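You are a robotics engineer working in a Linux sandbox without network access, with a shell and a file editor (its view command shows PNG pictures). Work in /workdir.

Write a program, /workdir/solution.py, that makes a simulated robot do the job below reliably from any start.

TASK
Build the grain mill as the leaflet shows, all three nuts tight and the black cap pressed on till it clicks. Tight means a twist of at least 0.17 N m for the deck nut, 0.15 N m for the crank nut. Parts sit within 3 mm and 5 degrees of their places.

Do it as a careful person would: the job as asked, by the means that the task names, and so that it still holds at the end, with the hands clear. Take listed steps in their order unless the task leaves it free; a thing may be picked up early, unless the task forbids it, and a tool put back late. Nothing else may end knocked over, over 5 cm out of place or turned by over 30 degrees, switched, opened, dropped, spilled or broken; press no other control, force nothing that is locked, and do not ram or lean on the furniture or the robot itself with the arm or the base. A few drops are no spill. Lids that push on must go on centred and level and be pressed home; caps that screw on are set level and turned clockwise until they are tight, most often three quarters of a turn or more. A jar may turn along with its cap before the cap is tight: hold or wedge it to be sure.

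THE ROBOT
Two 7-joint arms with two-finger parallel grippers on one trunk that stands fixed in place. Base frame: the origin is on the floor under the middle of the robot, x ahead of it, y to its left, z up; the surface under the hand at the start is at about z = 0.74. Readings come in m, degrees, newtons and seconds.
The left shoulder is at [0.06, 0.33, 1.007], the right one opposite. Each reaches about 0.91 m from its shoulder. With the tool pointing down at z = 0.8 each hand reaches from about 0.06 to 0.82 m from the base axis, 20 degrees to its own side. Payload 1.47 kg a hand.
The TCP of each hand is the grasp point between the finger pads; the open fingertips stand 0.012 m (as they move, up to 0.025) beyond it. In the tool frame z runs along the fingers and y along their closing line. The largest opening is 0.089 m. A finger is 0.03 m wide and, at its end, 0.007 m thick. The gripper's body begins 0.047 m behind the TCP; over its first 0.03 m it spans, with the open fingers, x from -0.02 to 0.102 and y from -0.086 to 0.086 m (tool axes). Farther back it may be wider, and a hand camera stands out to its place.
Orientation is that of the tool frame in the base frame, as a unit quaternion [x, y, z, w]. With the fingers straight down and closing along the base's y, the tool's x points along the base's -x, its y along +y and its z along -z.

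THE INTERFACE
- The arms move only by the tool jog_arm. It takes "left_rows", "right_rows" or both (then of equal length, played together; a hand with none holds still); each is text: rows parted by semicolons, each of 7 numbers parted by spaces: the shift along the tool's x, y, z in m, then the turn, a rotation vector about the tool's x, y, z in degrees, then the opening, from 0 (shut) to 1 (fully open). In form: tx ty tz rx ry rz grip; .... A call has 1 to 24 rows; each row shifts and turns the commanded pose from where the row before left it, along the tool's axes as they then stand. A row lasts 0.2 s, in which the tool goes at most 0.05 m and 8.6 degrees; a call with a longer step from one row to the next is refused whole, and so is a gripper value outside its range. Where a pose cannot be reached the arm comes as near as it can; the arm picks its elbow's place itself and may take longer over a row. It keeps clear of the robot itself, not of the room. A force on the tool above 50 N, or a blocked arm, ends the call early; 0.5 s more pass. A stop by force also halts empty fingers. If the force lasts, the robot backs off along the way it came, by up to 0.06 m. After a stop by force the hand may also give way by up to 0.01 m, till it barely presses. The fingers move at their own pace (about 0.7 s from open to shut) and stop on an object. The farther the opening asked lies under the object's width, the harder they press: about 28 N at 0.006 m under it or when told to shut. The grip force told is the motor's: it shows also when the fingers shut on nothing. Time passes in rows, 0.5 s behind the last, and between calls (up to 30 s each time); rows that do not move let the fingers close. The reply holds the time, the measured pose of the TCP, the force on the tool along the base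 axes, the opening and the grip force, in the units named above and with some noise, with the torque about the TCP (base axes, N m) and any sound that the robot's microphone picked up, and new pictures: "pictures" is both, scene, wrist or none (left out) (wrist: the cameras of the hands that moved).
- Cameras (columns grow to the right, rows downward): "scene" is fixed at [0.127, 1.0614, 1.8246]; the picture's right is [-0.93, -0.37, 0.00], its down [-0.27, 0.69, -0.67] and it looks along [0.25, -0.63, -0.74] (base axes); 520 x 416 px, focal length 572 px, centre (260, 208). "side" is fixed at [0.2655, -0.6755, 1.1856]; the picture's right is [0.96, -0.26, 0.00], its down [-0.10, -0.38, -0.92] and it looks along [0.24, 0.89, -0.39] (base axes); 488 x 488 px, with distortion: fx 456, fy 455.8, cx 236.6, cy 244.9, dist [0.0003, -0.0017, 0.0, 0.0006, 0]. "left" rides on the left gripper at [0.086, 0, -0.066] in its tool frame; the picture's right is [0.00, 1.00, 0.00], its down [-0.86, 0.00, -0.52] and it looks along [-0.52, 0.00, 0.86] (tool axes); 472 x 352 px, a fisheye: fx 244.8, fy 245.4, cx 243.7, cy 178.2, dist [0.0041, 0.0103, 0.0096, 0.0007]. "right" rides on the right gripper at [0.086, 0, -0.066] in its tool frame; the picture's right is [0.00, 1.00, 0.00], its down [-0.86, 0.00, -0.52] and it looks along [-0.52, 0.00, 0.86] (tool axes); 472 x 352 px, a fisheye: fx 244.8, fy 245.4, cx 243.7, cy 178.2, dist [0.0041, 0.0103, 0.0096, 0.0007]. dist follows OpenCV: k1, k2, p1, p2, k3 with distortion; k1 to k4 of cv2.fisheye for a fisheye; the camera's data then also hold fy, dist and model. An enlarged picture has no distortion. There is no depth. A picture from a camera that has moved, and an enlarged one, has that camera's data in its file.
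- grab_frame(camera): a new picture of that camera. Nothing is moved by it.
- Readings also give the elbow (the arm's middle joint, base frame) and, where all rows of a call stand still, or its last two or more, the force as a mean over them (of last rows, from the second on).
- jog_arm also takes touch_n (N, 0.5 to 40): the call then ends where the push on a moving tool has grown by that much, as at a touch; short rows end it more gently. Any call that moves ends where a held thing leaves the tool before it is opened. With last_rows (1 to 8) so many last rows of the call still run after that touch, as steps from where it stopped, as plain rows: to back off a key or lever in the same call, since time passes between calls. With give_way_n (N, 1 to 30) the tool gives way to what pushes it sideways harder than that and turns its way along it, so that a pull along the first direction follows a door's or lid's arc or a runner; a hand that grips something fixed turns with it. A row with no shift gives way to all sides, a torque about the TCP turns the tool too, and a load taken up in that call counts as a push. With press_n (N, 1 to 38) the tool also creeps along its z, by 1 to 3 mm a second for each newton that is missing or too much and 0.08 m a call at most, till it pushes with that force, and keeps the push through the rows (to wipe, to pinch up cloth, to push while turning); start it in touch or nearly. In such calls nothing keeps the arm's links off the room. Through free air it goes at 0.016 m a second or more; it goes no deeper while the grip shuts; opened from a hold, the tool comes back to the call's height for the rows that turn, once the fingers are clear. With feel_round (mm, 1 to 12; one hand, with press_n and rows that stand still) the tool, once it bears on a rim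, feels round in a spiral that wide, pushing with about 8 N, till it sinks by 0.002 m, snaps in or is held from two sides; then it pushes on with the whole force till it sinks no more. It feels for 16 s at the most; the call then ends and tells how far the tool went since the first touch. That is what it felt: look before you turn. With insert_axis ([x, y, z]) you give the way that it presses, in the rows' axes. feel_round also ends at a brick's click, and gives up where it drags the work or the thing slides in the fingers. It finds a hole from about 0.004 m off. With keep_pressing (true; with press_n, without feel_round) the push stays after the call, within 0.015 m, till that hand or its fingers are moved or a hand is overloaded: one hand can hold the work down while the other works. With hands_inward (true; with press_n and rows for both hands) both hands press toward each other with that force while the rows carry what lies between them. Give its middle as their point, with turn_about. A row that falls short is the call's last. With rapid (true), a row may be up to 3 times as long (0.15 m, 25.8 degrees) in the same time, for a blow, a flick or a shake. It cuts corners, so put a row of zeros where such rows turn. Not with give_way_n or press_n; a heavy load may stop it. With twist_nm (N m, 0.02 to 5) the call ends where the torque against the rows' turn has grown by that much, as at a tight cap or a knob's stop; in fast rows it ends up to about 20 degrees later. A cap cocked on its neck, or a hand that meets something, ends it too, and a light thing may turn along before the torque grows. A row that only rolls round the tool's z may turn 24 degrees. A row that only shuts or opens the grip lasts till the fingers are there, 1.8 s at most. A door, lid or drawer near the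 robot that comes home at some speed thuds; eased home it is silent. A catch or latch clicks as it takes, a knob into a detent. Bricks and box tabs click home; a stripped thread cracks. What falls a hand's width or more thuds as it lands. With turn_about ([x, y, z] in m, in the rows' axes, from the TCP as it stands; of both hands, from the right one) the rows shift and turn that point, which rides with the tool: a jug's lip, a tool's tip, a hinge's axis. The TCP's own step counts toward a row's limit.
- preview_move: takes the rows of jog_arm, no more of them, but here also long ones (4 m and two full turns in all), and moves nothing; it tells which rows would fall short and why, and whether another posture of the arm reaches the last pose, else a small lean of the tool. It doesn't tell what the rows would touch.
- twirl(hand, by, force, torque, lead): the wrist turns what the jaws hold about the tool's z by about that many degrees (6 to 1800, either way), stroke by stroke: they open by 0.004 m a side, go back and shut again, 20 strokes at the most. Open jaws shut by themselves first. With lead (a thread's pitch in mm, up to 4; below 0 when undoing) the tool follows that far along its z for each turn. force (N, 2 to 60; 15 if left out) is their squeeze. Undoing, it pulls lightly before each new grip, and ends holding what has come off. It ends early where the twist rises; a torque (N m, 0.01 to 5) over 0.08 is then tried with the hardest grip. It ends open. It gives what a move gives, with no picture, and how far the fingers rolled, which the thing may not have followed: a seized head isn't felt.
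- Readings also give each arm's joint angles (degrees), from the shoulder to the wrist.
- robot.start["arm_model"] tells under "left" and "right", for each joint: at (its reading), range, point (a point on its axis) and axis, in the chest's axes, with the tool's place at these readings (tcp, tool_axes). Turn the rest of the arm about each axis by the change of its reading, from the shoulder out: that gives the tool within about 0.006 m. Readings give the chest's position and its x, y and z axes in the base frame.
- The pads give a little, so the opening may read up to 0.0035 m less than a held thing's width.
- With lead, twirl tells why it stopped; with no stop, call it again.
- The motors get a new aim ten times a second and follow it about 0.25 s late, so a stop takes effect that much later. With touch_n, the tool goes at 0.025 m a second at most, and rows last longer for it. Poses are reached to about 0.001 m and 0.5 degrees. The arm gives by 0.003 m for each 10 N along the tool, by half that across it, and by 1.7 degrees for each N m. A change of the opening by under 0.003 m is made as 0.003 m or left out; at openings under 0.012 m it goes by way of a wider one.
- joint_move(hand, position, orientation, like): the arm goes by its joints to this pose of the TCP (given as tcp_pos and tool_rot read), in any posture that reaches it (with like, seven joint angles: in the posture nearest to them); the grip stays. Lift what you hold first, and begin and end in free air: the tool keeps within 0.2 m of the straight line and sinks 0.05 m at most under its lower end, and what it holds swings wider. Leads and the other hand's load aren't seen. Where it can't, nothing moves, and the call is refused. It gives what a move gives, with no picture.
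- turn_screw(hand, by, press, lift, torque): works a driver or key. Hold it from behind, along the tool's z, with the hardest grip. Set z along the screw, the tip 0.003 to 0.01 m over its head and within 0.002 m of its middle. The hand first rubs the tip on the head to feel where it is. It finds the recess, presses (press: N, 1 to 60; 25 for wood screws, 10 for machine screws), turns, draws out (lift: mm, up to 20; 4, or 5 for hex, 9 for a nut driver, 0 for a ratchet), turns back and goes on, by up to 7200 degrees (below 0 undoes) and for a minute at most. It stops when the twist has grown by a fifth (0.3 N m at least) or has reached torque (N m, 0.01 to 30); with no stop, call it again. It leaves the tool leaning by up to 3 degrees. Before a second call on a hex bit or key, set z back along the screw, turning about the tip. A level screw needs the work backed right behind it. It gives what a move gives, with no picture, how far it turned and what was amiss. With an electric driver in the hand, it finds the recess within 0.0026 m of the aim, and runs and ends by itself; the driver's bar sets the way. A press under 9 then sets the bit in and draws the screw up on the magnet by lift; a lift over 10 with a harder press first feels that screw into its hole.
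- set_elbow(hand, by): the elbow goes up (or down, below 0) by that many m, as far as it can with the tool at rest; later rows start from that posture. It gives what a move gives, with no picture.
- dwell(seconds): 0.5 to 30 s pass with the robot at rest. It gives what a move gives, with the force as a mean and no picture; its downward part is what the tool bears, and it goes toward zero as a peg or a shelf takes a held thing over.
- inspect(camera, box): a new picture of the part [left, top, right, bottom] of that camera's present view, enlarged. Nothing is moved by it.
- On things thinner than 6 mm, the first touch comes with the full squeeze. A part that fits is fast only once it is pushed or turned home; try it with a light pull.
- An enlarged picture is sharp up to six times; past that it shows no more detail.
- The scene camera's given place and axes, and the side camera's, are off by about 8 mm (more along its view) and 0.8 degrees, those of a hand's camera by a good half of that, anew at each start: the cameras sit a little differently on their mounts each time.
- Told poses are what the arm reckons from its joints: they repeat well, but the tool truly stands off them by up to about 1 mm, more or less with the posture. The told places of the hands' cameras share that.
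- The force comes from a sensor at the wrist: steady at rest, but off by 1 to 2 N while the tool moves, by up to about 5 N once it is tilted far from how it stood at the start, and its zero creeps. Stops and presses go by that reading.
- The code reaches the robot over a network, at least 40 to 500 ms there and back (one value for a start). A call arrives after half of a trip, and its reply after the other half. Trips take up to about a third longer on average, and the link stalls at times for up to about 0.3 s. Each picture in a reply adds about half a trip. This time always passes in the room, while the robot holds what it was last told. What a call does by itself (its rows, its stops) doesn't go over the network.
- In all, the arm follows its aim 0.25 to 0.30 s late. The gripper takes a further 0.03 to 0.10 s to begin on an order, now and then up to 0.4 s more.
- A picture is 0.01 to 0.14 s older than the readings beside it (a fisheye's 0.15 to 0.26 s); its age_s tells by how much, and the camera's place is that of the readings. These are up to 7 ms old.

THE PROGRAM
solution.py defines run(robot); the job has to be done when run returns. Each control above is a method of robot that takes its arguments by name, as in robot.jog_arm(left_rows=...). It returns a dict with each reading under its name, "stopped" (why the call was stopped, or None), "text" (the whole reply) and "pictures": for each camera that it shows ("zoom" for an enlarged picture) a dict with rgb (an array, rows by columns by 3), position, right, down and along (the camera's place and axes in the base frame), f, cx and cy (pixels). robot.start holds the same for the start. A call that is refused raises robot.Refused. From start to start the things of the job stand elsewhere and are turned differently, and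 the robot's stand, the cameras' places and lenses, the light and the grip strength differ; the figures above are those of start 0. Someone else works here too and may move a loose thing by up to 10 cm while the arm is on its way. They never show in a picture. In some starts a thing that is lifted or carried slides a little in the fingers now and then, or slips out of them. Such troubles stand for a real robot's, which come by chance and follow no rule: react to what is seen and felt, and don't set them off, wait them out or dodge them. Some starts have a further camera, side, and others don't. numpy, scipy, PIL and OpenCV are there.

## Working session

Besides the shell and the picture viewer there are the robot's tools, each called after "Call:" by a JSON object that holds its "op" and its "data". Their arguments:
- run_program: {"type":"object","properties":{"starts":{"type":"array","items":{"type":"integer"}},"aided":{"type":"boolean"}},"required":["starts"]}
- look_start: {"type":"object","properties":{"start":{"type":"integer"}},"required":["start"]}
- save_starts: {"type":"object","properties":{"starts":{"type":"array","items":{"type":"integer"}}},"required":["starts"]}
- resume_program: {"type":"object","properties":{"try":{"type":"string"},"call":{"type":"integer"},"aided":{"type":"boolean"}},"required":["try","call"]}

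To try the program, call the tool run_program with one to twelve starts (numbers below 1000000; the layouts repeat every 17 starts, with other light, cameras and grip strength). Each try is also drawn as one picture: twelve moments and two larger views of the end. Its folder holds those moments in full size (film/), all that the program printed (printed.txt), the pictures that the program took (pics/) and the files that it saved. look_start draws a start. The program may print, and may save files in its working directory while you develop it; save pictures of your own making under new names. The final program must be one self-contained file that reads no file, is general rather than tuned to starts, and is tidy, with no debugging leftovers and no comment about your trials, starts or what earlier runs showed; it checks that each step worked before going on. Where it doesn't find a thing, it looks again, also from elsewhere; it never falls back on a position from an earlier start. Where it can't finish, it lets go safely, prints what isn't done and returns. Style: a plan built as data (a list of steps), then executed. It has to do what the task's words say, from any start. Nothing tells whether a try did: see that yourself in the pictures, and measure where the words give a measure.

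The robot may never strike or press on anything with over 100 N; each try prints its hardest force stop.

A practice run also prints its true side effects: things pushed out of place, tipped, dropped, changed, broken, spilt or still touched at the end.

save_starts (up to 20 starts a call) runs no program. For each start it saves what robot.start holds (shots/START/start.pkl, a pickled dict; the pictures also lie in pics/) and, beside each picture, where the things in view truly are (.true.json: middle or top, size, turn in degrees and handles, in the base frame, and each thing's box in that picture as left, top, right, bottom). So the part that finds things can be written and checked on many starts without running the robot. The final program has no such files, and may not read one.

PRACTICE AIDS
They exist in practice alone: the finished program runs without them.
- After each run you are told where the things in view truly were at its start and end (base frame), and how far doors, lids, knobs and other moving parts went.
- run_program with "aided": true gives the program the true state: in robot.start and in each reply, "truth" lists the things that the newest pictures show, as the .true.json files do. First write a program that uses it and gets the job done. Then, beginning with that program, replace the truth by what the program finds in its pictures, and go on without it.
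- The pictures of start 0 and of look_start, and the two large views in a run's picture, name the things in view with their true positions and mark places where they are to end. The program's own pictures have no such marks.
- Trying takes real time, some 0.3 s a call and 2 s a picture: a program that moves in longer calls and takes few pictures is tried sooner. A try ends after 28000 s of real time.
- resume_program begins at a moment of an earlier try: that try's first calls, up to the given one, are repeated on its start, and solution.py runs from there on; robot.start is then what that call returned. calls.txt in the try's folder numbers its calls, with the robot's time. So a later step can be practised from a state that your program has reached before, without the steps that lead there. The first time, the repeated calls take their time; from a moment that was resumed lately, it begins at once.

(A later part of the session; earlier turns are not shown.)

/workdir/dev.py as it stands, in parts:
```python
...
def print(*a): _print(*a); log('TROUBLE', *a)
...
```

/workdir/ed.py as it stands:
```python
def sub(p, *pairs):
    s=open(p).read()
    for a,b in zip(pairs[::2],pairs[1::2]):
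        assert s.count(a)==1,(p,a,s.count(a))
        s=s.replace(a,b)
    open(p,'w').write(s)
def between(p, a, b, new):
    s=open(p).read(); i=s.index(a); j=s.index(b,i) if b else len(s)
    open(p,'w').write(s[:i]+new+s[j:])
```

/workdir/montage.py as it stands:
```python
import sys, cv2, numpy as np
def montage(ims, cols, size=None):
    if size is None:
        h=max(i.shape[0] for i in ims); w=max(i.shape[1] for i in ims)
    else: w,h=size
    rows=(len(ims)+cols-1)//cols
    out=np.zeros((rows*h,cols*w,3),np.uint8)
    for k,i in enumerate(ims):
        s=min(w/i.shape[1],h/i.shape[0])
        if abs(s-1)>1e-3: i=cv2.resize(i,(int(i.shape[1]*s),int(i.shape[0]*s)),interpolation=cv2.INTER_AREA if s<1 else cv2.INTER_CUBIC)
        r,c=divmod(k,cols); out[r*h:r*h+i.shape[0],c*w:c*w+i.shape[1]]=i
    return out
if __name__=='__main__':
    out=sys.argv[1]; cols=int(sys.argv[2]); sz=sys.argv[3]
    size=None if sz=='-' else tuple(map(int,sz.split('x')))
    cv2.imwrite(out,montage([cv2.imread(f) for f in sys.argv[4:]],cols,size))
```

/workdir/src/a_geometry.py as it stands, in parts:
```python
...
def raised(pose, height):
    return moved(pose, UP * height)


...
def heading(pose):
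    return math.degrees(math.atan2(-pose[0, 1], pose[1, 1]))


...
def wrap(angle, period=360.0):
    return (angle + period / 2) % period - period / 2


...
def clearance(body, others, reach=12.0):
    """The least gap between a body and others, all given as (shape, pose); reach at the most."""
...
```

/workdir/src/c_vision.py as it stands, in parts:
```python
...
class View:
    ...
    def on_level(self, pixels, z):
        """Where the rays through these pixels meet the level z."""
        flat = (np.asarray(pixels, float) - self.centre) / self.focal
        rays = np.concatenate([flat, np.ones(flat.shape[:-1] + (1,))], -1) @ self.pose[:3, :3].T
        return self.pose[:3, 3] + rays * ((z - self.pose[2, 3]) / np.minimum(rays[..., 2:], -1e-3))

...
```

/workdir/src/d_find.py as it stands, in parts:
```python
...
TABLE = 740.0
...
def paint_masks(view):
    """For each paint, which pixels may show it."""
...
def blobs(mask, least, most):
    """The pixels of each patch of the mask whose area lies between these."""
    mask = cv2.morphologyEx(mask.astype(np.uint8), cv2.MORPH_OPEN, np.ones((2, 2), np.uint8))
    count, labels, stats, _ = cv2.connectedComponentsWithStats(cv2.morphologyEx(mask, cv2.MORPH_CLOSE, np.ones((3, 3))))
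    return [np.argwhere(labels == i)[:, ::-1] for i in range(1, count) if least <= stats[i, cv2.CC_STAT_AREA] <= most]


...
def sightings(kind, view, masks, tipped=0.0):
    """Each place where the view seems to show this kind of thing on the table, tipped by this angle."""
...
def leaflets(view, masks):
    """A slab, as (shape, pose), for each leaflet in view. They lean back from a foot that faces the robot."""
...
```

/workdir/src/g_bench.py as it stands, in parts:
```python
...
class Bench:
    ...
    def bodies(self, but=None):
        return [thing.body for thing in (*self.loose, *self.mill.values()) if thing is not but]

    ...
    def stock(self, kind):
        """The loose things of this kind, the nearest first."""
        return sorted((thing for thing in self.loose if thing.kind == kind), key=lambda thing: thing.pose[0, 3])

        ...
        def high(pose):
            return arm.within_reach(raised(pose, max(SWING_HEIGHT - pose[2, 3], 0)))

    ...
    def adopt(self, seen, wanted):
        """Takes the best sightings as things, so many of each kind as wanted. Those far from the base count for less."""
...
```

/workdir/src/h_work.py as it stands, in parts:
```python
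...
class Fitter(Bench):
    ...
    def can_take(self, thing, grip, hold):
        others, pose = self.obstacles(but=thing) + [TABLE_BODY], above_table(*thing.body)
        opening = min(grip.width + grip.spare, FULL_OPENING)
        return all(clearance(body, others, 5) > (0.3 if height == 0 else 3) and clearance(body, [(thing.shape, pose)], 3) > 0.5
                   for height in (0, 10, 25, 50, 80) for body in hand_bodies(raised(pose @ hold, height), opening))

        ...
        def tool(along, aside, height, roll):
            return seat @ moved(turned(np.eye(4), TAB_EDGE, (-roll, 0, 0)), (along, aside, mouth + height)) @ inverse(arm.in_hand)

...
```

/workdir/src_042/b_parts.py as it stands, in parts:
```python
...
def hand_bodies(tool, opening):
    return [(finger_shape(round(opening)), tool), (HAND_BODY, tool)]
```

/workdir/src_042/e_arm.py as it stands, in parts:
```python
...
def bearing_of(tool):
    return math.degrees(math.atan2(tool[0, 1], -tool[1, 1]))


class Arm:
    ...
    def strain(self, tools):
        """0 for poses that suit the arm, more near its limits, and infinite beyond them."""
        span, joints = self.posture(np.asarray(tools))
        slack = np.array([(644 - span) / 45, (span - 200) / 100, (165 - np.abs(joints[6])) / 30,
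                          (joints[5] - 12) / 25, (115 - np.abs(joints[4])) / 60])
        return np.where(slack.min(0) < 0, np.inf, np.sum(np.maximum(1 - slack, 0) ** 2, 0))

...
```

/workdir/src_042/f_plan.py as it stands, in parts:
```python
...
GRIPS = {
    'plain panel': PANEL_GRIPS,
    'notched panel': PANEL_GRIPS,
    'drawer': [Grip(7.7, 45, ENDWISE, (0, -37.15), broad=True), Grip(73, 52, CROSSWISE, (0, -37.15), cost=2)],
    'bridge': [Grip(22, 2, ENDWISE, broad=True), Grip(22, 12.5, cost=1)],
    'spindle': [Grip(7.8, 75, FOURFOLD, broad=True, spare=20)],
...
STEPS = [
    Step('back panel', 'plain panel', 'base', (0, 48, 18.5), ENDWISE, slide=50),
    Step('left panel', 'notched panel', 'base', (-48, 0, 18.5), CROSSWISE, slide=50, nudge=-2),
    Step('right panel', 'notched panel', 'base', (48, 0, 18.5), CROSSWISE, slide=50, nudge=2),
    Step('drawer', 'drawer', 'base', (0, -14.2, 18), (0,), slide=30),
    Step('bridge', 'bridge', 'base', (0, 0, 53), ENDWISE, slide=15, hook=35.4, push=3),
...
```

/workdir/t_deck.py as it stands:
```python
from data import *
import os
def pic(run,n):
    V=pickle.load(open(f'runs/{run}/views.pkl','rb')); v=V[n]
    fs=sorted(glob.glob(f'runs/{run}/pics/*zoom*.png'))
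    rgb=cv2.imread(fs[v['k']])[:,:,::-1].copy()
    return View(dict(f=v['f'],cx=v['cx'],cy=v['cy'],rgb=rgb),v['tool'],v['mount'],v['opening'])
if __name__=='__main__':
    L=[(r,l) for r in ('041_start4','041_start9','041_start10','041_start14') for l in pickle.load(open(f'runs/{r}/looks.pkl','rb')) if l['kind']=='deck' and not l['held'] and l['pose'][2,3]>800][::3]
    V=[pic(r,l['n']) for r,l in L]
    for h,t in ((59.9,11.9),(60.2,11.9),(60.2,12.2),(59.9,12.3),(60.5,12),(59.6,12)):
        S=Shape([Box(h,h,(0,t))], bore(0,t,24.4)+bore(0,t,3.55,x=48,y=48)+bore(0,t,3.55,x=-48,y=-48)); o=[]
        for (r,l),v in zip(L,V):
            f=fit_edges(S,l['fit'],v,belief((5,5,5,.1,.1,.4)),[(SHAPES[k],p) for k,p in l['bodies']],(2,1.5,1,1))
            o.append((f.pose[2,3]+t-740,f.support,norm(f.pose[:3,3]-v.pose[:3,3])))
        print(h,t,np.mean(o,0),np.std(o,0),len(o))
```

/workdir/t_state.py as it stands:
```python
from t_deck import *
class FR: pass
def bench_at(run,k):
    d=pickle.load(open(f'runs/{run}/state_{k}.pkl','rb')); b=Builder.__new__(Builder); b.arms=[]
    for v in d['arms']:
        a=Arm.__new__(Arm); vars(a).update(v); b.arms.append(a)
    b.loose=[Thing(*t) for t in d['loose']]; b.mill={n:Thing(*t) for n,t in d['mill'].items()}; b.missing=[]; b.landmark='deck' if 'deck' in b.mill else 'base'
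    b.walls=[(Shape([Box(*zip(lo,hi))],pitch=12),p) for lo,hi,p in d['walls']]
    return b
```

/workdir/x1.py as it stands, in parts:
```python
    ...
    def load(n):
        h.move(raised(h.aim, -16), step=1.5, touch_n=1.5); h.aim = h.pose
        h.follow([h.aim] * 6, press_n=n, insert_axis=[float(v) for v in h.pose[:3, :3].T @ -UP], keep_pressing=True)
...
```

```bash
cd /workdir && grep -E "^DROP" runs/04[0-8]_start*/log.txt | sed 's/runs.//; s/.log.txt:DROP//' | cut -c1-130; ls runs/048_start26/o*overview* runs/048_start26/o047* ; cat pick.py; cat src/d_find.py
```

```text
041_start10 crank nut #714 at <610.1 -246.2 770.8|-0.2 0.2> origin <609.6 -245.8 740.4|-0.1 0.0> w 15.20
041_start11 crank nut #812 at <743.3 -49.6 951.8|19.8 0.4> origin <832.6 -186.5 740.0|4.8 0.0> w 15.50
041_start7 deck nut #483 at <711.4 175.9 769.1|0.0 0.0> origin <711.5 176.0 740.3|0.0 0.0> w 12.90
042_start16 notched panel #107 at <653.5 303.0 777.4|84.9 0.1> origin <653.1 302.9 747.1|84.9 0.1> w 0.00
042_start16 deck #321 at <434.0 350.2 781.8|87.9 0.4> origin <433.8 350.2 752.0|88.1 0.4> w 29.20
042_start5 cone burr #286 at <396.8 -40.8 770.7|110.9 0.1> origin <396.5 -40.7 740.1|110.9 0.1> w 15.10
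042_start5 crank #609 at <616.4 -201.6 982.4|-152.5 0.3> origin <616.8 -285.5 740.1|-176.8 0.1> w 0.00
042_start7 plain panel #305 at <640.6 145.4 888.8|154.1 1.2> origin <740.1 369.1 747.2|116.9 0.4> w 0.00
042_start8 cone burr #327 at <395.9 -230.1 855.2|79.0 0.6> origin <395.6 -230.0 739.9|79.3 0.1> w 15.10
042_start8 deck nut #436 at <597.1 118.7 903.3|-8.6 0.2> origin <701.0 204.5 739.9|-0.8 0.0> w 12.70
048_start1 plain panel #75 at <625.3 107.5 902.0|155.9 0.4> origin <673.1 363.7 746.3|99.8 0.1> w 0.00
048_start11 hopper #530 at <529.0 -117.1 953.4|160.1 0.2> origin <528.1 -119.6 740.2|159.9 0.1> w 16.50
048_start21 bridge #188 at <516.1 180.8 844.2|124.2 0.1> origin <515.5 180.8 739.7|124.4 0.1> w 11.70
048_start27 deck #366 at <431.7 190.2 769.2|178.2 0.6> origin <432.4 190.7 739.5|178.0 0.1> w 29.30
048_start27 deck nut #516 at <538.6 124.8 868.9|0.2 0.2> origin <538.0 126.3 739.8|0.4 0.0> w 12.70
runs/048_start26/o0470_deck_nut.jpg
runs/048_start26/o0479_deck.jpg
runs/048_start26/o0491_overview.jpg
runs/048_start26/o0496_overview.jpg
runs/048_start26/o0500_overview.jpg
runs/048_start26/o0504_overview.jpg
runs/048_start26/o0509_overview.jpg
runs/048_start26/o0513_overview.jpg
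runs/048_start26/o0517_overview.jpg
runs/048_start26/o0522_overview.jpg
runs/048_start26/o0526_overview.jpg
runs/048_start26/o0530_overview.jpg
runs/048_start26/o0535_overview.jpg
runs/048_start26/o0539_overview.jpg
runs/048_start26/o0543_overview.jpg
runs/048_start26/o0548_overview.jpg
runs/048_start26/o0552_overview.jpg
runs/048_start26/o0556_overview.jpg
runs/048_start26/o0561_overview.jpg
runs/048_start26/o0565_overview.jpg
runs/048_start26/o0569_overview.jpg
"""pick.py cols size run:call ... -> v/m.png"""
import sys, glob, cv2
from montage import montage
ims=[]
for a in sys.argv[3:]:
    r,n=a.split(':'); im=cv2.imread(glob.glob(f'runs/{r}/o{int(n):04d}*')[0]); cv2.putText(im,r[9:],(3,34),0,.6,(0,0,255),1); ims.append(im)
cv2.imwrite('v/m.png', montage(ims,int(sys.argv[1]),(int(sys.argv[2]),)*2))


# ----------------------------------------------------------------------------
# Finding things on the table
# ----------------------------------------------------------------------------

TABLE = 740.0

# Brightness, redness and blueness as log ratios to the table's: means, then spreads.
PAINTS = {
    'table': ((-0.1, 0.0, 0.0), (0.3, 0.02, 0.022)),
    'light wood': ((-0.45, 0.31, -0.19), (0.35, 0.04, 0.04)),
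    'dark wood': ((-1.05, 0.35, -0.09), (0.35, 0.06, 0.07)),
    'green': ((-0.75, -0.13, 0.04), (0.25, 0.045, 0.04)),
    'steel': ((-0.1, 0.1, 0.14), (0.4, 0.035, 0.04)),
    'iron': ((-0.7, 0.05, 0.13), (0.3, 0.04, 0.06)),
    'black': ((-1.3, 0.06, 0.14), (0.3, 0.06, 0.07)),
    'brass': ((-0.35, 0.26, -0.58), (0.5, 0.1, 0.14)),
    'copper': ((-1.1, 0.8, -0.47), (0.4, 0.16, 0.16)),
    'red': ((-0.9, 0.8, 0.05), (0.3, 0.2, 0.06)),
}

# Each thing's paint, and the least turn about its axis that leaves its look the same (0: round).
LOOKS = {
    'base': ('green', 360), 'drawer': ('dark wood', 360),
    'full rack': ('light wood', 180), 'rack with two': ('light wood', 180), 'rack with one': ('light wood', 360),
    'bridge': ('steel', 180), 'stand': ('dark wood', 0), 'gap ring': ('red', 0), 'cone burr': ('iron', 90),
    'deck': ('light wood', 180), 'ring burr': ('iron', 0), 'deck nut': ('brass', 0), 'hopper': ('copper', 180),
    'sleeve': ('brass', 0), 'crank': ('green', 360), 'crank nut': ('steel', 0), 'crank grip': ('dark wood', 0),
    'cap': ('black', 0),
}

STOCK = {kind: 2 if kind == 'deck nut' else 1 for kind in LOOKS if kind not in ('base', 'rack with two', 'rack with one')}
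HOLDERS = {'plain panel': 'rack', 'notched panel': 'rack', 'spindle': 'stand'}
MADE_OF = {name: [('rack', (0, 0, 0))] + [('notched panel' if y else 'plain panel', (0, y, 6)) for y in slots]
           for name, slots in RACK_LOADS.items()}
MADE_OF['stand'] = [('stand', (0, 0, 0)), ('spindle', (0, 0, 5))]

STANDING = belief([8, 8, 0.5, 0.1, 0.1, 5])
PROPPED = belief([8, 8, 8, 6, 6, 5])


def paint_masks(view):
    """For each paint, which pixels may show it."""
    logs = np.log(cv2.GaussianBlur(view.rgb.astype(np.float32), (0, 0), 0.9) + 8)
    tints = np.stack([logs[..., 1], logs[..., 0] - logs[..., 1], logs[..., 2] - logs[..., 1]], -1)
    some = tints[::4, ::4].reshape(-1, 3)
    green = some[(some[:, 1] < -0.03) & (some[:, 2] < 0.05) & (some[:, 0] > np.percentile(some[:, 0], 30))]
    tints -= np.median(green if len(green) else some, 0)
    off = {name: norm((tints - np.float32(mean)) / np.float32(spread)) for name, (mean, spread) in PAINTS.items()}
    return {name: (far < 3.2) & (far <= off['table']) for name, far in off.items()}


def blobs(mask, least, most):
    """The pixels of each patch of the mask whose area lies between these."""
    mask = cv2.morphologyEx(mask.astype(np.uint8), cv2.MORPH_OPEN, np.ones((2, 2), np.uint8))
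    count, labels, stats, _ = cv2.connectedComponentsWithStats(cv2.morphologyEx(mask, cv2.MORPH_CLOSE, np.ones((3, 3))))
    return [np.argwhere(labels == i)[:, ::-1] for i in range(1, count) if least <= stats[i, cv2.CC_STAT_AREA] <= most]


def square_headings(view, blob):
    """The two headings, short of a quarter turn, along or across which most of a patch's edges run."""
    near = np.zeros(view.size[::-1], np.uint8)
    near[blob[:, 1], blob[:, 0]] = 1
    rows, columns = np.nonzero(cv2.dilate(near, np.ones((5, 5))))
    gx, gy = (slope[rows, columns] for slope in view.slopes)
    xx, xy, yy = np.sum(gx * gx, 1), np.sum(gx * gy, 1), np.sum(gy * gy, 1)
    across = 0.5 * np.arctan2(2 * xy, xx - yy)
    pixels = np.stack([columns, rows], 1)
    run = view.on_level(pixels + np.stack([-np.sin(across), np.cos(across)], 1), TABLE) - view.on_level(pixels, TABLE)
    votes = np.bincount(np.round(np.degrees(np.arctan2(run[:, 1], run[:, 0]))).astype(int) % 90, np.sqrt(xx + yy), 90)
    votes = sum(np.roll(votes, step) * (3 - abs(step)) for step in range(-2, 3))
    first = int(np.argmax(votes))
    return first, int(np.argmax(votes * (np.abs(wrap(np.arange(90) - first, 90)) > 8)))


def match(shape, pose, view, bodies=()):
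    """How well the shape's edges lie on the picture's (0 to 1)."""
    return best_shift(shape, pose, view, np.zeros((1, 3)), 1, bodies)[1]


def patch_of(view, pixels):
    """The convex patch round these pixels, as a mask."""
    hull = cv2.convexHull(np.round(pixels).astype(np.int32))
    return cv2.fillConvexPoly(np.zeros(view.size[::-1], np.uint8), hull, 1)


def bare_share(patch, masks):
    """How much of a band round the patch is bare table."""
    band = cv2.dilate(patch, np.ones((11, 11))) > cv2.dilate(patch, np.ones((5, 5)))
    return masks['table'][band].mean() if band.any() else 0.0


@dataclass
class Sighting:
    kind: str
    pose: np.ndarray
    score: float


def resting(shape, tipped):
    """The pose in which the shape, tipped by this angle, rests on the level z = 0 with its middle over the origin."""
    pose = spin(y=tipped) @ frame(-shape.middle)
    return raised(pose, -apply(pose, shape.crease_points)[:, 2].min())


def sightings(kind, view, masks, tipped=0.0):
    """Each place where the view seems to show this kind of thing on the table, tipped by this angle."""
    shape, (paint, period) = SHAPES[kind], LOOKS[kind]
    rest = resting(shape, tipped)
    scale = view.scale(view.on_level(view.centre, TABLE))
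    extent = (shape.high - shape.low) / scale
    footprint = extent[0] * extent[1]
    slack = 1 + int(shape.radius / scale > 30) + int(shape.radius / scale > 70)
    found = []
    for blob in blobs(masks[paint], 0.15 * footprint, 2.5 * footprint + extent[0] * extent[2]):
        x, y, _ = view.on_level(blob.mean(0), TABLE + apply(rest, shape.middle)[2])
        if not view.shows(blob.mean(0), 0.4 * shape.radius / scale) or bare_share(patch_of(view, blob), masks) < 0.15:
            continue
        turns = [first + quarter for first in square_headings(view, blob) for quarter in range(0, period, 90)] or [0]
        shifts = grid(5 + 0.4 * shape.radius, slack * scale)
        tries = [best_shift(shape, frame((x, y, TABLE), (0, 0, turn)) @ rest, view, shifts, slack)
                 for turn in (range(0, 360, 12) if tipped % 180 else turns)]
        for pose, score in sorted(tries, key=lambda entry: -entry[1])[:4]:
            if score > 0.35:
                pose = fit_edges(shape, pose, view, PROPPED if kind == 'deck' else STANDING,
                                 widths=(slack + 1,) * 2 * slack + (1.5, 1, 1)).pose
                outline = view.project(apply(pose, shape.sparse))
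                patch = patch_of(view, outline)
                painted = masks[paint][patch > 0].mean() if patch.any() else 0.0
                score = match(shape, pose, view) * math.sqrt(painted * view.shows(outline).mean()) * bare_share(patch, masks)
                found.append(Sighting(kind, pose, score))
    return found


def best_together(seen, wanted, worth):
    """Settles look-alikes: one sighting a spot, of the kinds wanted, with the most worth in all. The best come first in seen."""
    spots = {}
    for sighting in seen:
        middle = apply(sighting.pose, SHAPES[sighting.kind].middle)[:2]
        spot = next((spot for spot in spots if norm(middle - spot) < 12), tuple(middle))
        spots.setdefault(spot, {}).setdefault(sighting.kind, sighting)
    table = [[spot.get(kind) for spot in spots.values()] for kind, count in wanted.items() for _ in range(count)]
    pairs = linear_sum_assignment([[worth(entry) ** 2 if entry else 0 for entry in row] for row in table], maximize=True)
    return [table[row][column] for row, column in zip(*pairs) if table[row][column]]


def above_table(shape, pose):
    """The pose, raised if the shape would reach into the table."""
    return raised(pose, max(TABLE - apply(pose, shape.sparse)[:, 2].min(), 0))


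def overlap(one, other):
    """Whether two things, given as (shape, pose), cannot both be there."""
    def depth(body, intruder):
        points = apply(inverse(body[1]) @ intruder[1], intruder[0].sparse)
        return -min(solid.distance(points).min() for solid in body[0].solids)

    gap = norm((apply(one[1], one[0].middle) - apply(other[1], other[0].middle))[:2])
    return gap < 10 or max(depth(one, other), depth(other, one)) > 2.5


def leaflets(view, masks):
    """A slab, as (shape, pose), for each leaflet in view. They lean back from a foot that faces the robot."""
    scale = view.scale(view.on_level(view.centre, TABLE))
    slabs = []
    for blob in blobs(masks['steel'], 4000 / scale ** 2, np.inf):
        x, y, _ = view.on_level(blob, TABLE).T
        foot = np.percentile(x, 0.5)
        sides = np.percentile(y[x < foot + 25], (0.5, 99.5)) + (-10, 10)
        slabs.append((Shape([Box((0, 60), sides, (0, 290))], pitch=12), frame((foot, 0, TABLE), (0, 25, 0))))
    return slabs
```

```bash
cd /workdir && python pick.py 3 400 048_start26:467 048_start26:470 048_start26:480 048_start26:491 048_start26:496 048_start23:811
```

```text
(no output)
```

View /workdir/v/m.png

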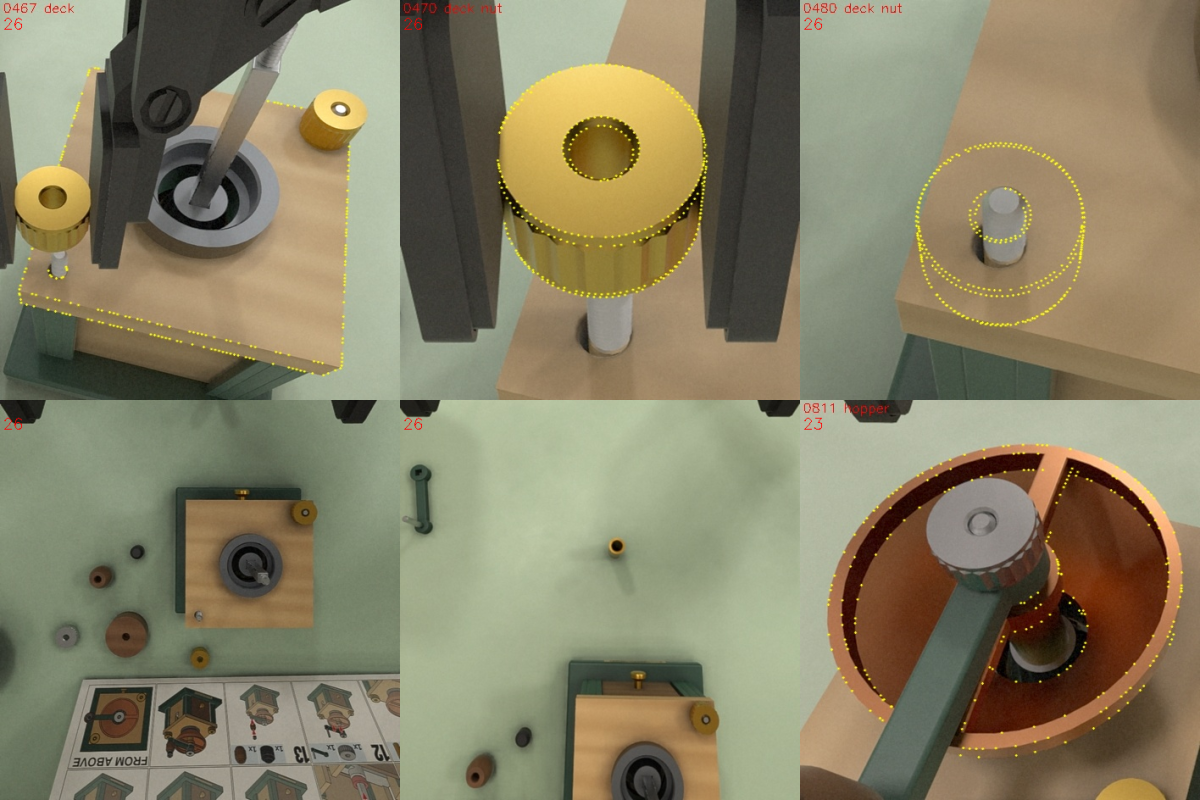

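```bash
cd /workdir && grep -hE "lower to (6.40|2.00)" runs/04[28]_start*/log.txt | sed 's/.*lower to//' | awk '{print}' | sort | awk '{printf "%s;", $0; if (NR%3==0) print ""}' | sed 's/-0\.0/0/g; s/ at//g; s/True/T/g; s/False/-/g' | cut -c1-200
cat > t_22.py <<'E'
from t_state import *
b=bench_at('048_start22',12); st=[s for s in STEPS if s.name=='hopper'][0]; t=b.stock('hopper')[0]; print(t.pose[:3,3],heading(t.pose),[w[1][:3,3] for w in b.walls], b.arms[1].shoulder)
g=GRIPS['hopper'][0]
for lean in g.leans:
    print(lean,[(bb,round(float(max(b.arms[1].strain(t.pose@g.tool(bb,lean)),b.arms[1].strain(raised(t.pose@g.tool(bb,lean),40)))),1),b.can_take(t,g,g.tool(bb,lean))) for bb in g.bearings])
E
python t_22.py
```

```text
 2.00 [-0.1 0.1 2.5] F [-0.5 -0.2 -0.6] -; 2.00 [-0.2 -0.2 2.3] F [-0.3 0.1 1.4] -; 2.00 [-0.2 -0.2 2.3] F [0.1 -1.1 0.1] -;
 2.00 [-0.3 -0.1 2.0] F [0.2 0.4 0.4] -; 2.00 [-0.3 -0.5 2.4] F [-0.2 0.1 1.6] -; 2.00 [0.0 0.0 2.1] F [-0.2 0.8 0.3] -;
 2.00 [0.0 0.3 2.7] F [-0.6 0.3 2.3] -; 2.00 [0.1 -0.1 2.1] F [-0.1 0.1 0.5] -; 2.00 [0.2 -0.1 2.4] F [0.2 0.2 1.7] -;
 2.00 [0.2 -0.5 1.7] F [0.2 1.7 0.2] -; 2.00 [0.3 -0.1 2.9] F [-0.1 -0.2 2.6] -; 2.00 [0.3 -0.2 2.6] F [-0.2 0.2 1.2] -;
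 2.00 [0.3 -0.3 1.9] F [-0.4 -1.1 1.1] -; 2.00 [0.3 -0.5 2.2] F [0.4 -1.1 1.9] -; 2.00 [0.5 0.7 2.6] F [0.0 1.0 -0.8] -;
 2.00 [0.6 -0.7 2.4] F [0.2 0.8 0.7] -; 6.40 [0 -0.1 7.1] F [0.0 1.4 0.0] -; 6.40 [0 -0.6 12.4] F [0.4 0.1 1.0] T;
 6.40 [0 -0.7 6.4] F [-0.8 0.2 -1.1] T; 6.40 [0 0.8 6.7] F [0.4 0.9 0.4] T; 6.40 [-0.1 -0.7 6.6] F [0.3 0.3 -0.1] -;
 6.40 [-0.1 0.2 6.2] F [-0.4 -2.3 -0.6] T; 6.40 [-0.1 0.3 6.5] F [0.1 1.1 -1.5] -; 6.40 [-0.1 0.7 5.2] F [0.4 -1.0 -0.9] -;
 6.40 [-0.2 -0.4 12.4] F [0.2 0.2 0.9] T; 6.40 [-0.2 -0.5 5.1] F [0.0 0.5 -2.2] -; 6.40 [-0.2 -0.5 5.8] F [-0.2 -1.2 -1.8] -;
 6.40 [-0.2 0.1 6.3] F [0.3 -0.1 0.2] -; 6.40 [-0.3 0 6.2] F [-0.6 0.2 -1.2] -; 6.40 [-0.3 -0.3 4.8] F [-1.0 0.0 -3.5] -;
 6.40 [-0.3 -0.7 6.5] F [-0.2 -0.8 0.0] -; 6.40 [-0.3 0.2 6.2] F [-1.6 0.2 2.0] -; 6.40 [-0.3 0.4 6.1] F [-0.9 0.9 -0.5] -;
 6.40 [-0.3 0.7 11.5] F [0.1 0.0 0.0] T; 6.40 [-0.3 0.8 6.3] F [0.1 1.3 -0.8] T; 6.40 [-0.3 1.3 6.3] F [1.0 1.0 0.0] -;
 6.40 [-0.4 -0.1 6.0] F [0.2 -0.5 0.3] T; 6.40 [-0.4 -0.7 11.1] F [-0.7 0.4 0.0] T; 6.40 [-0.4 -0.7 7.7] F [-3.2 1.3 0.4] -;
 6.40 [-0.4 0.2 6.6] F [-1.0 0.9 -0.4] T; 6.40 [-0.5 0.6 11.5] F [-0.2 0.0 -0.1] T; 6.40 [-0.6 0.2 6.3] F [-1.2 0.5 0.2] T;
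 6.40 [-0.7 -0.8 10.3] F [-1.1 0.5 -1.0] T; 6.40 [-0.7 0.5 11.6] F [-0.2 -0.1 -0.3] T; 6.40 [-0.8 -0.5 5.9] F [0.2 -0.5 0.0] T;
 6.40 [-0.9 -0.7 6.9] F [0.5 1.3 -0.2] -; 6.40 [-0.9 0.2 5.7] F [0.3 1.4 -0.7] T; 6.40 [-0.9 0.5 4.6] F [-0.4 -0.7 -2.7] -;
 6.40 [-0.9 1.0 6.1] F [-0.7 0.7 0.2] T; 6.40 [-1.0 -0.8 6.2] F [0.8 -0.3 1.1] T; 6.40 [-1.0 0.5 6.4] F [-0.2 0.4 0.7] T;
 6.40 [-1.1 0.6 6.2] F [0.1 0.0 -0.4] T; 6.40 [-1.2 0.8 6.0] F [-0.8 1.6 -0.4] T; 6.40 [-1.4 0.5 6.9] F [0.5 -0.2 0.7] T;
 6.40 [0.0 -0.5 6.2] F [0.6 0.2 -0.3] T; 6.40 [0.1 -0.2 6.1] F [0.0 0.3 -0.2] T; 6.40 [0.1 -0.2 6.3] F [0.2 -0.3 -2.8] -;
 6.40 [0.1 -0.4 12.1] F [0.5 0.5 0.3] T; 6.40 [0.1 -0.9 6.4] F [0.3 -0.5 0.2] T; 6.40 [0.1 0.1 6.8] F [-0.5 0.3 -0.2] -;
 6.40 [0.1 0.7 11.3] F [-2.7 0.9 -0.5] T; 6.40 [0.2 -0.8 11.9] F [-0.4 -1.1 0.4] T; 6.40 [0.2 0.1 6.7] F [-0.1 0.4 -1.3] -;
 6.40 [0.2 0.8 11.5] F [-0.3 0.0 -0.5] T; 6.40 [0.2 0.8 6.1] F [0.6 1.1 -0.5] T; 6.40 [0.2 0.9 7.5] F [-2.3 -0.5 -1.8] T;
 6.40 [0.2 1.4 6.1] F [-0.4 0.4 -0.8] -; 6.40 [0.3 -0.7 12.1] F [-0.1 0.8 0.8] T; 6.40 [0.3 -0.7 6.3] F [0.0 -1.0 -0.2] T;
 6.40 [0.3 0.3 6.1] F [-0.7 0.2 -0.4] -; 6.40 [0.3 0.7 6.4] F [0.0 1.3 0.6] T; 6.40 [0.4 0 11.5] F [-0.7 0.2 0.4] T;
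 6.40 [0.4 0.5 6.1] F [0.8 1.6 -0.6] T; 6.40 [0.4 0.5 6.7] F [-0.2 -0.2 -0.1] -; 6.40 [0.4 1.2 6.5] F [0.0 0.3 0.7] T;
 6.40 [0.5 -0.4 6.8] F [-0.5 0.0 0.0] -; 6.40 [0.5 -0.7 6.0] F [-0.6 0.1 0.1] T; 6.40 [0.5 0.0 5.8] F [0.3 0.0 -0.1] T;
 6.40 [0.5 0.5 6.7] F [-0.8 -0.7 -0.5] -; 6.40 [0.6 -0.9 11.9] F [-0.3 -0.9 0.5] T; 6.40 [0.6 0.9 11.5] F [-0.1 0.2 -0.4] T;
 6.40 [0.6 1.0 7.4] F [2.1 0.2 0.3] -; 6.40 [0.7 -0.1 5.9] F [0.4 -1.6 -0.4] T; 6.40 [0.8 -0.4 11.9] F [-0.7 -0.7 0.3] T;
 6.40 [0.9 -0.2 6.2] F [-0.5 1.6 -0.8] -; 6.40 [0.9 -0.7 11.9] F [-0.7 -0.9 0.8] T; 6.40 [1.0 -0.1 10.4] F [0.3 -0.1 1.7] T;
 6.40 [1.1 0.2 10.2] F [0.3 -0.2 6.0] -; 6.40 [1.4 -0.4 6.2] F [0.5 0.3 1.3] T; 6.40 [1.4 -0.5 11.6] F [0.4 0.0 -0.5] T;
[ 761.19 -284.77  740.72] 134.14925622553278 [array([708.62,   0.  , 740.  ]), array([793.05,   0.  , 740.  ]), array([760.48,   0.  , 740.  ]), array([783.58,   0.  , 740.  ])] [  60.  -330.1 1007.1]
0 [(340, 0.5, False), (0, 0.5, False), (20, 0.8, False), (160, 0.5, False), (180, 0.5, False), (200, 0.5, False)]
10 [(340, inf, False), (0, inf, False), (20, inf, False), (160, 0.2, False), (180, 0.0, False), (200, 0.0, False)]
20 [(340, inf, False), (0, inf, False), (20, inf, False), (160, 0.0, False), (180, 0.0, False), (200, 0.0, False)]
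30 [(340, inf, False), (0, inf, False), (20, inf, False), (160, 0.0, False), (180, 0.0, False), (200, 0.3, False)]
40 [(340, inf, False), (0, inf, False), (20, inf, False), (160, 0.0, False), (180, 0.0, False), (200, 0.5, False)]
50 [(340, inf, False), (0, inf, False), (20, inf, False), (160, 0.0, False), (180, 0.1, False), (200, 0.7, False)]
```

```bash
cd /workdir && cat > t_wall.py <<'E'
from t_state import *
for run in sorted(glob.glob('runs/048_*'))+sorted(glob.glob('runs/042_*')):
    b=bench_at(run[5:],0)
    print(run[5:], *['x%.0f y%.0f..%.0f;'%(p[0,3],s.low[1],s.high[1]) for s,p in b.walls])
ims=[]
for run in ('048_start22',):
    V=pickle.load(open(f'runs/{run}/views.pkl','rb'))
    for n in sorted(V)[:8]:
        v=pic(run,n); m=paint_masks(v); L=leaflets(v,m)
        if L:
            im=bgr(v.rgb); im[m['steel']]=im[m['steel']]//2+(0,0,120)
            im=im[::-1,::-1].copy(); cv2.putText(im,' '.join('x%.0f y%.0f..%.0f;'%(p[0,3],s.low[1],s.high[1]) for s,p in L),(3,20),0,.6,(255,0,0),2); ims.append(im)
cv2.imwrite('v/m.png',montage(ims,4,(350,350)))
E
python t_wall.py
```

```text
048_start1 x771 y234..355; x706 y686..747; x769 y-53..359; x763 y-637..-428; x764 y-76..165;
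048_start11 x965 y241..743; x775 y237..328; x777 y-50..335; x773 y-633..-385; x787 y-110..166;
048_start14 x779 y237..374; x775 y-51..383; x769 y-633..-340; x775 y-66..166;
048_start19 x713 y597..746; x788 y-53..183; x785 y-254..-124; x767 y-634..-531; x782 y-264..162;
048_start20 x789 y236..408; x783 y-47..418; x768 y-634..-331; x776 y-27..164;
048_start21 x710 y643..747; x783 y-52..233; x768 y-631..-479; x780 y-200..-121; x780 y-208..167;
048_start22 x709 y697..749; x793 y-51..264; x760 y-633..-230; x784 y-180..166;
048_start23 x784 y235..341; x779 y-52..349; x765 y-635..-390; x778 y-101..165;
048_start25 x771 y237..284; x711 y689..749; x773 y-54..285; x769 y-634..-435; x775 y-162..163;
048_start26 x779 y239..279; x705 y695..749; x777 y-52..286; x760 y-634..-437; x767 y-166..-124; x769 y-163..166;
048_start27 x763 y640..747; x848 y-53..213; x838 y-222..-123; x815 y-632..-476; x836 y-228..161;
048_start7 x705 y692..747; x778 y-52..275; x768 y-635..-438; x782 y-170..-124; x779 y-175..167;
042_start0 x784 y238..392; x785 y-53..402; x767 y-632..-331; x783 y-48..166;
042_start1 x771 y236..356; x706 y685..747; x769 y-53..359; x764 y-636..-428; x765 y-76..164;
042_start11 x775 y236..328; x777 y-50..335; x773 y-632..-386; x787 y-111..166;
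042_start12 x792 y238..330; x716 y693..749; x790 y-50..338; x774 y-632..-433; x787 y-106..164;
042_start13 x784 y238..375; x785 y-50..388; x767 y-633..-330; x788 y-64..166;
042_start14 x779 y235..373; x775 y-51..382; x769 y-631..-339; x775 y-67..166;
042_start15 x840 y238..356; x841 y-51..361; x815 y-635..-388; x838 y-88..162;
042_start16 x786 y237..281; x709 y638..748; x778 y-53..283; x771 y-635..-480; x777 y-155..165;
042_start2 x711 y589..747; x781 y-52..178; x769 y-258..-122; x969 y-628..-217; x760 y-632..-531; x770 y-262..161;
042_start5 x705 y694..746; x788 y-52..263; x801 y-186..-123; x774 y-633..-438; x798 y-189..165;
042_start7 x705 y693..747; x777 y-52..275; x769 y-636..-438; x783 y-171..-125; x779 y-176..164;
042_start8 x776 y236..282; x711 y693..747; x776 y-54..288; x767 y-634..-433; x773 y-158..166;
```

View /workdir/v/m.png

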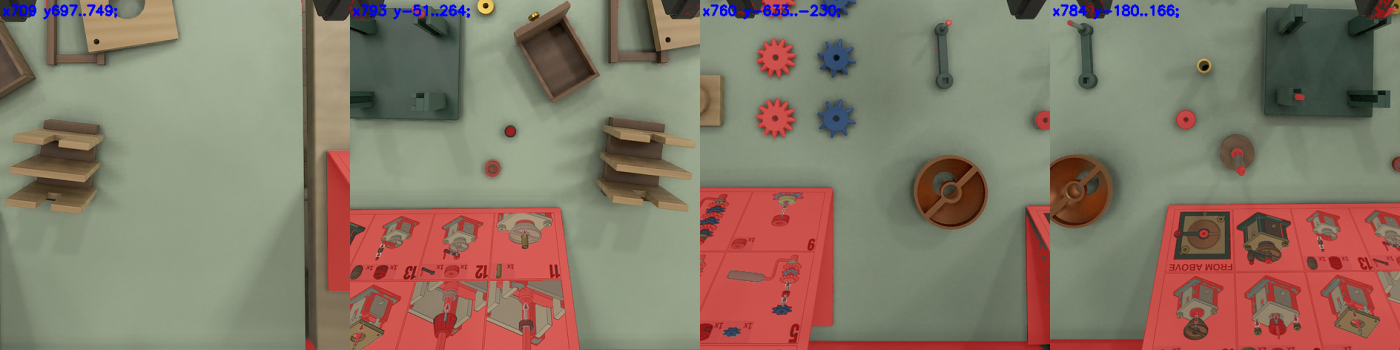

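```bash
cd /workdir && python - <<'E'
from ed import *
sub('src/d_find.py', """    slabs = []
    for blob in blobs(masks['steel'], 4000 / scale ** 2, np.inf):
""", """    within_reach = view.on_level(np.indices(view.size).T, TABLE)[..., 0] < 920
    slabs = []
    for blob in blobs(masks['steel'] & within_reach, 4000 / scale ** 2, np.inf):
""")
E
cat > t_26.py <<'E'
from t_state import *
for run in ('048_start22','048_start27','048_start11'):
    V=pickle.load(open(f'runs/{run}/views.pkl','rb'))
    print(run,*['x%.0f y%.0f..%.0f;'%(p[0,3],s.low[1],s.high[1]) for n in sorted(V)[:8] for v in [pic(run,n)] for s,p in leaflets(v,paint_masks(v))])
run='048_start26'; b=bench_at(run,11); v=pic(run,491)
b.loose=[t for t in b.loose if t.kind!='deck nut']
b.adopt(sightings('deck nut',v,paint_masks(v)),{'deck nut':1}); t=b.stock('deck nut')[0]; print(t.pose[:3,3], b.mill['base'].pose[:3,3],[(k.kind,k.pose[:2,3].round()) for k in b.loose])
g=GRIPS['deck nut'][0]
for arm in b.arms:
  for lean in g.leans:
    o=[]
    for bb in g.bearings:
        T=t.pose@g.tool(bb,lean)
        if np.isfinite(arm.strain(T)):
            op=g.width+g.spare
            cl=lambda O:min(clearance(body,O,20) for h in (0,10,25,50,80) for body in hand_bodies(raised(T,h),op))
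            o.append('%d:%.0f/%.0f'%(wrap(bearing_of(T)),cl(b.bodies(t)),cl(b.walls)))
    print(arm.side,lean,*o)
E
python t_26.py
```

```text
048_start22 x709 y697..749; x793 y-51..264; x760 y-633..-430; x785 y-179..-126; x783 y-180..166;
048_start27 x763 y640..747; x848 y-53..213; x815 y-632..-476; x833 y-229..161;
048_start11 x775 y237..328; x776 y-50..335; x772 y-633..-385; x787 y-110..166;
[754.59  -3.68 739.94] [625.81  41.   740.25] [('sleeve', array([425.,  21.])), ('cap', array([626., -80.])), ('hopper', array([ 743., -277.])), ('crank grip', array([ 655., -121.])), ('crank nut', array([ 728., -164.])), ('rack', array([767., 351.])), ('crank', array([ 324., -236.])), ('stand', array([724., -91.])), ('deck nut', array([755.,  -4.]))]
left 0
left 10
left 20 0:-12/-11 15:-12/-11 -59:-7/-14 -44:-5/-11 -29:-11/-10 -14:-11/-11
left 30 0:-12/-1 15:-14/-5 30:-14/-8 -74:-8/-20 -59:-10/-11 -44:-14/-9 -29:-14/-8 -14:-14/-5
left 40 0:-16/3 15:-17/-2 30:-17/-5 -74:-8/-20 -59:-15/-8 -44:-17/-6 -29:-28/-5 -14:-36/-2
left 50 0:-22/8 15:-21/3 30:-17/-0 -89:-4/-30 -74:-8/-21 -59:-21/-6 -44:-21/-2 -14:-25/3
right 0
right 10
right 20 0:-12/-11 15:-12/-11 30:-5/-10 45:-5/-11 60:-6/-14 75:-7/-22 -14:-11/-11
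right 30 0:-12/-1 15:-14/-5 30:-14/-8 45:-11/-9 60:-8/-11 75:-8/-20 -29:-14/-8 -14:-14/-5
right 40 0:-16/3 15:-17/-2 30:-17/-5 45:-11/-6 60:-8/-8 75:-7/-20 90:5/-30 -29:-28/-5 -14:-36/-2
right 50 0:-22/8 45:-14/-2 60:-8/-6 75:-2/-21 90:11/-30 -29:-24/-0 -14:-25/3
```

```bash
cd /workdir && sed -n 470,477p runs/048_start26/calls.txt | cut -c1-260; cat > solution.py <<'E'
import numpy as np, cv2
def run(robot):
    r = robot.inspect(camera='right', box=[170, 120, 320, 270])
    cv2.imwrite('z1.png', r['pictures']['zoom']['rgb'][::-1, ::-1, ::-1])
    print([t for t in r.get('truth', []) if 'nut' in t['name']])
    r = robot.dwell(seconds=1); print(r['right_tcp_pos'], r['right_contact_force'], r['right_ft_torque'], r['right_gripper_width'])
    for cam in ('scene', 'side'):
        try:
            r = robot.grab_frame(camera=cam); p = r['pictures'][cam]
            d = np.array([0.673, -0.008, 0.858]) - p['position']; u = np.array([d @ p['right'], d @ p['down']]) / (d @ p['along']) * p['f'] + (p['cx'], p['cy'])
            r = robot.inspect(camera=cam, box=[int(u[0] - 35), int(u[1] - 35), int(u[0] + 35), int(u[1] + 35)]); cv2.imwrite(f'z{cam}.png', r['pictures']['zoom']['rgb'][:, :, ::-1])
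        except Exception as e: print(e)
E
```

```text
470 761.4 s inspect
471 763.0 s jog_arm
472 764.0 s jog_arm
473 765.1 s jog_arm
474 766.5 s jog_arm
475 767.6 s jog_arm
476 768.4 s jog_arm
477 770.1 s jog_arm
```

Call:
{"op": "resume_program", "data": {"try": "runs/048_start26", "call": 474, "aided": true}}

```text
start 26: the program ran to its end; ended at 769 s after 6 calls; force stops 0; side effects: mill nut1 is still touched; picture: runs/049_start26/film.png
truly, at the start (base frame, m): mill base middle [0.625, 0.041, 0.798], turned -91.0 degrees; notched side panel middle [0.733, 0.34, 0.783], turned -75.0 degrees; plain back panel middle [0.768, 0.35, 0.783], turned -75.0 degrees; notched side panel middle [0.802, 0.359, 0.783], turned -75.0 degrees; meal drawer middle [0.683, 0.21, 0.776], turned -27.0 degrees; spindle bridge middle [0.492, 0.047, 0.75], turned -87.0 degrees; square spindle middle [0.725, -0.092, 0.806], turned -90.0 degrees; gap ring middle [0.513, -0.086, 0.743], turned -175.0 degrees; cone burr middle [0.536, -0.178, 0.75], turned -62.0 degrees; bearing sleeve middle [0.424, 0.021, 0.765], turned -30.0 degrees; mill deck middle [0.562, 0.416, 0.757], turned 27.0 degrees; ring burr middle [0.587, -0.302, 0.753], turned 175.0 degrees; copper hopper middle [0.745, -0.279, 0.762], turned 174.0 degrees; mill crank middle [0.358, -0.228, 0.766], turned 11.0 degrees; crank grip middle [0.655, -0.122, 0.755], turned 171.0 degrees; deck nut middle [0.507, 0.15, 0.746], turned 28.0 degrees
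truly, at the end (base frame, m): mill base middle [0.625, 0.041, 0.798], turned -91.0 degrees; notched side panel middle [0.626, 0.09, 0.795], turned -1.0 degrees; plain back panel middle [0.673, 0.04, 0.795], turned -91.0 degrees; notched side panel middle [0.625, -0.007, 0.795], turned 179.0 degrees; meal drawer middle [0.611, 0.041, 0.794], turned -91.0 degrees; spindle bridge middle [0.626, 0.041, 0.803], turned -91.0 degrees; square spindle middle [0.626, 0.041, 0.857], turned -91.0 degrees; gap ring middle [0.627, 0.041, 0.82], turned 61.0 degrees; cone burr middle [0.627, 0.041, 0.834], turned -92.0 degrees; bearing sleeve middle [0.424, 0.021, 0.765], turned -30.0 degrees; mill deck middle [0.626, 0.04, 0.839], turned -91.0 degrees; ring burr middle [0.626, 0.04, 0.84], turned -156.0 degrees; copper hopper middle [0.745, -0.279, 0.762], turned 174.0 degrees; mill crank middle [0.358, -0.228, 0.766], turned 11.0 degrees; crank grip middle [0.655, -0.122, 0.755], turned 171.0 degrees; deck nut middle [0.578, 0.09, 0.851], turned -9.0 degrees
[{'name': 'deck nut', 'centre': [0.578, 0.09, 0.851], 'size': [0.023, 0.022, 0.012], 'yaw': -9.0, 'tilt': 0, 'foot_top_z': [0.845, 0.857]}]
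[0.6748, -0.0057, 0.8853] [0.1, 0.2, -0.6] [-0.03, 0.04, -0.03] 0.022
```

```bash
cd /workdir; python - <<'E'
import cv2,glob
from montage import montage
cv2.imwrite('v/m.png',montage([cv2.imread(f) for f in sorted(glob.glob('runs/049_start26/z*.png'))],3,(450,450)))
E
```

```text
(no output)
```

View /workdir/v/m.png

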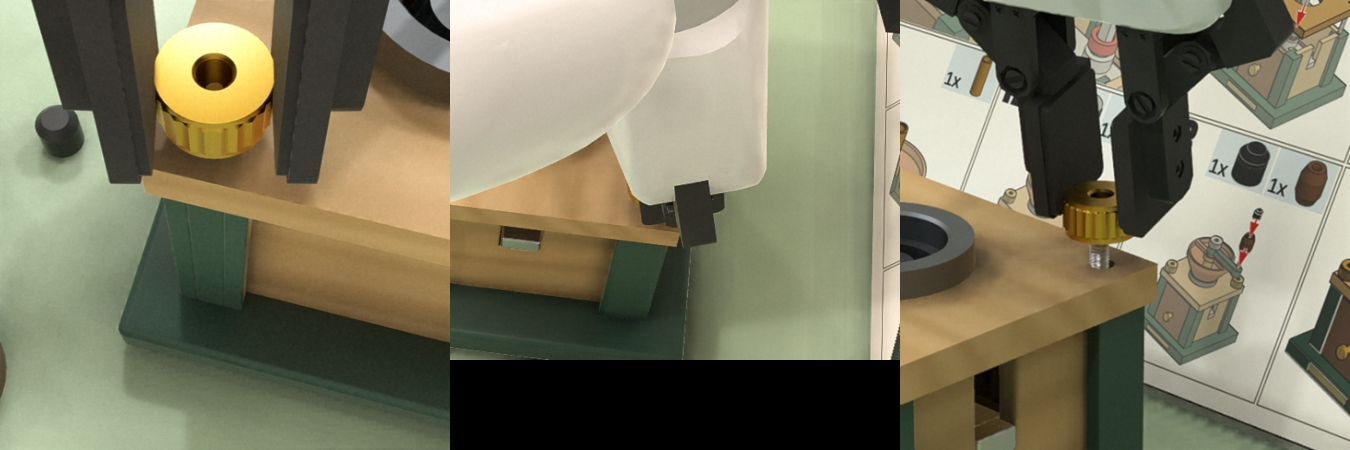

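```bash
cd /workdir && cat > solution.py <<'E'
import numpy as np, cv2
def run(robot):
    def show(r, tag): print(tag, r['right_tcp_pos'], r['right_contact_force'], r['right_ft_torque'], r['right_gripper_width'], r.get('heard'), r['stopped'])
    def pic(k):
        r = robot.grab_frame(camera='side'); p = r['pictures']['side']
        d = np.array([0.673, -0.008, 0.858]) - p['position']; u = np.array([d @ p['right'], d @ p['down']]) / (d @ p['along']) * p['f'] + (p['cx'], p['cy'])
        r = robot.inspect(camera='side', box=[int(u[0] - 15), int(u[1] - 25), int(u[0] + 35), int(u[1] + 25)]); cv2.imwrite(f'z{k}.png', r['pictures']['zoom']['rgb'][:, :, ::-1])
    pic(0)
    show(robot.jog_arm(right_rows=f'0 0 0 0 0 0 {29/89}'), 'open'); pic(1)
    show(robot.dwell(seconds=1), 'wait'); pic(2)
E
```

```text
(no output)
```

Call:
{"op": "resume_program", "data": {"try": "runs/048_start26", "call": 474, "aided": true}}

```text
start 26: the program ran to its end; ended at 770 s after 8 calls; force stops 0; side effects: none; picture: runs/050_start26/film.png
truly, at the start (base frame, m): mill base middle [0.625, 0.041, 0.798], turned -91.0 degrees; notched side panel middle [0.733, 0.34, 0.783], turned -75.0 degrees; plain back panel middle [0.768, 0.35, 0.783], turned -75.0 degrees; notched side panel middle [0.802, 0.359, 0.783], turned -75.0 degrees; meal drawer middle [0.683, 0.21, 0.776], turned -27.0 degrees; spindle bridge middle [0.492, 0.047, 0.75], turned -87.0 degrees; square spindle middle [0.725, -0.092, 0.806], turned -90.0 degrees; gap ring middle [0.513, -0.086, 0.743], turned -175.0 degrees; cone burr middle [0.536, -0.178, 0.75], turned -62.0 degrees; bearing sleeve middle [0.424, 0.021, 0.765], turned -30.0 degrees; mill deck middle [0.562, 0.416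, 0.757], turned 27.0 degrees; ring burr middle [0.587, -0.302, 0.753], turned 175.0 degrees; copper hopper middle [0.745, -0.279, 0.762], turned 174.0 degrees; mill crank middle [0.358, -0.228, 0.766], turned 11.0 degrees; crank grip middle [0.655, -0.122, 0.755], turned 171.0 degrees; deck nut middle [0.507, 0.15, 0.746], turned 28.0 degrees
truly, at the end (base frame, m): mill base middle [0.625, 0.041, 0.798], turned -91.0 degrees; notched side panel middle [0.626, 0.09, 0.795], turned -1.0 degrees; plain back panel middle [0.673, 0.04, 0.795], turned -91.0 degrees; notched side panel middle [0.625, -0.007, 0.795], turned 179.0 degrees; meal drawer middle [0.611, 0.041, 0.794], turned -91.0 degrees; spindle bridge middle [0.626, 0.041, 0.803], turned -91.0 degrees; square spindle middle [0.626, 0.041, 0.857], turned -91.0 degrees; cone burr middle [0.627, 0.041, 0.834], turned -92.0 degrees; bearing sleeve middle [0.424, 0.021, 0.765], turned -30.0 degrees; mill deck middle [0.626, 0.04, 0.839], turned -91.0 degrees; ring burr middle [0.626, 0.04, 0.84], turned -156.0 degrees; copper hopper middle [0.745, -0.279, 0.762], turned 174.0 degrees; mill crank middle [0.358, -0.228, 0.766], turned 11.0 degrees; crank grip middle [0.655, -0.122, 0.755], turned 171.0 degrees; deck nut middle [0.578, 0.09, 0.851], turned -9.0 degrees; deck nut middle [0.673, -0.008, 0.857], turned 84.0 degrees
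open [0.6751, -0.006, 0.8855] [0.5, 0.2, -0.2] [-0.02, 0.02, -0.02] 0.0291 None None
wait [0.6751, -0.0059, 0.8856] [0.6, 0.4, -0.2] [-0.05, 0.03, -0.03] 0.0291 None None
```

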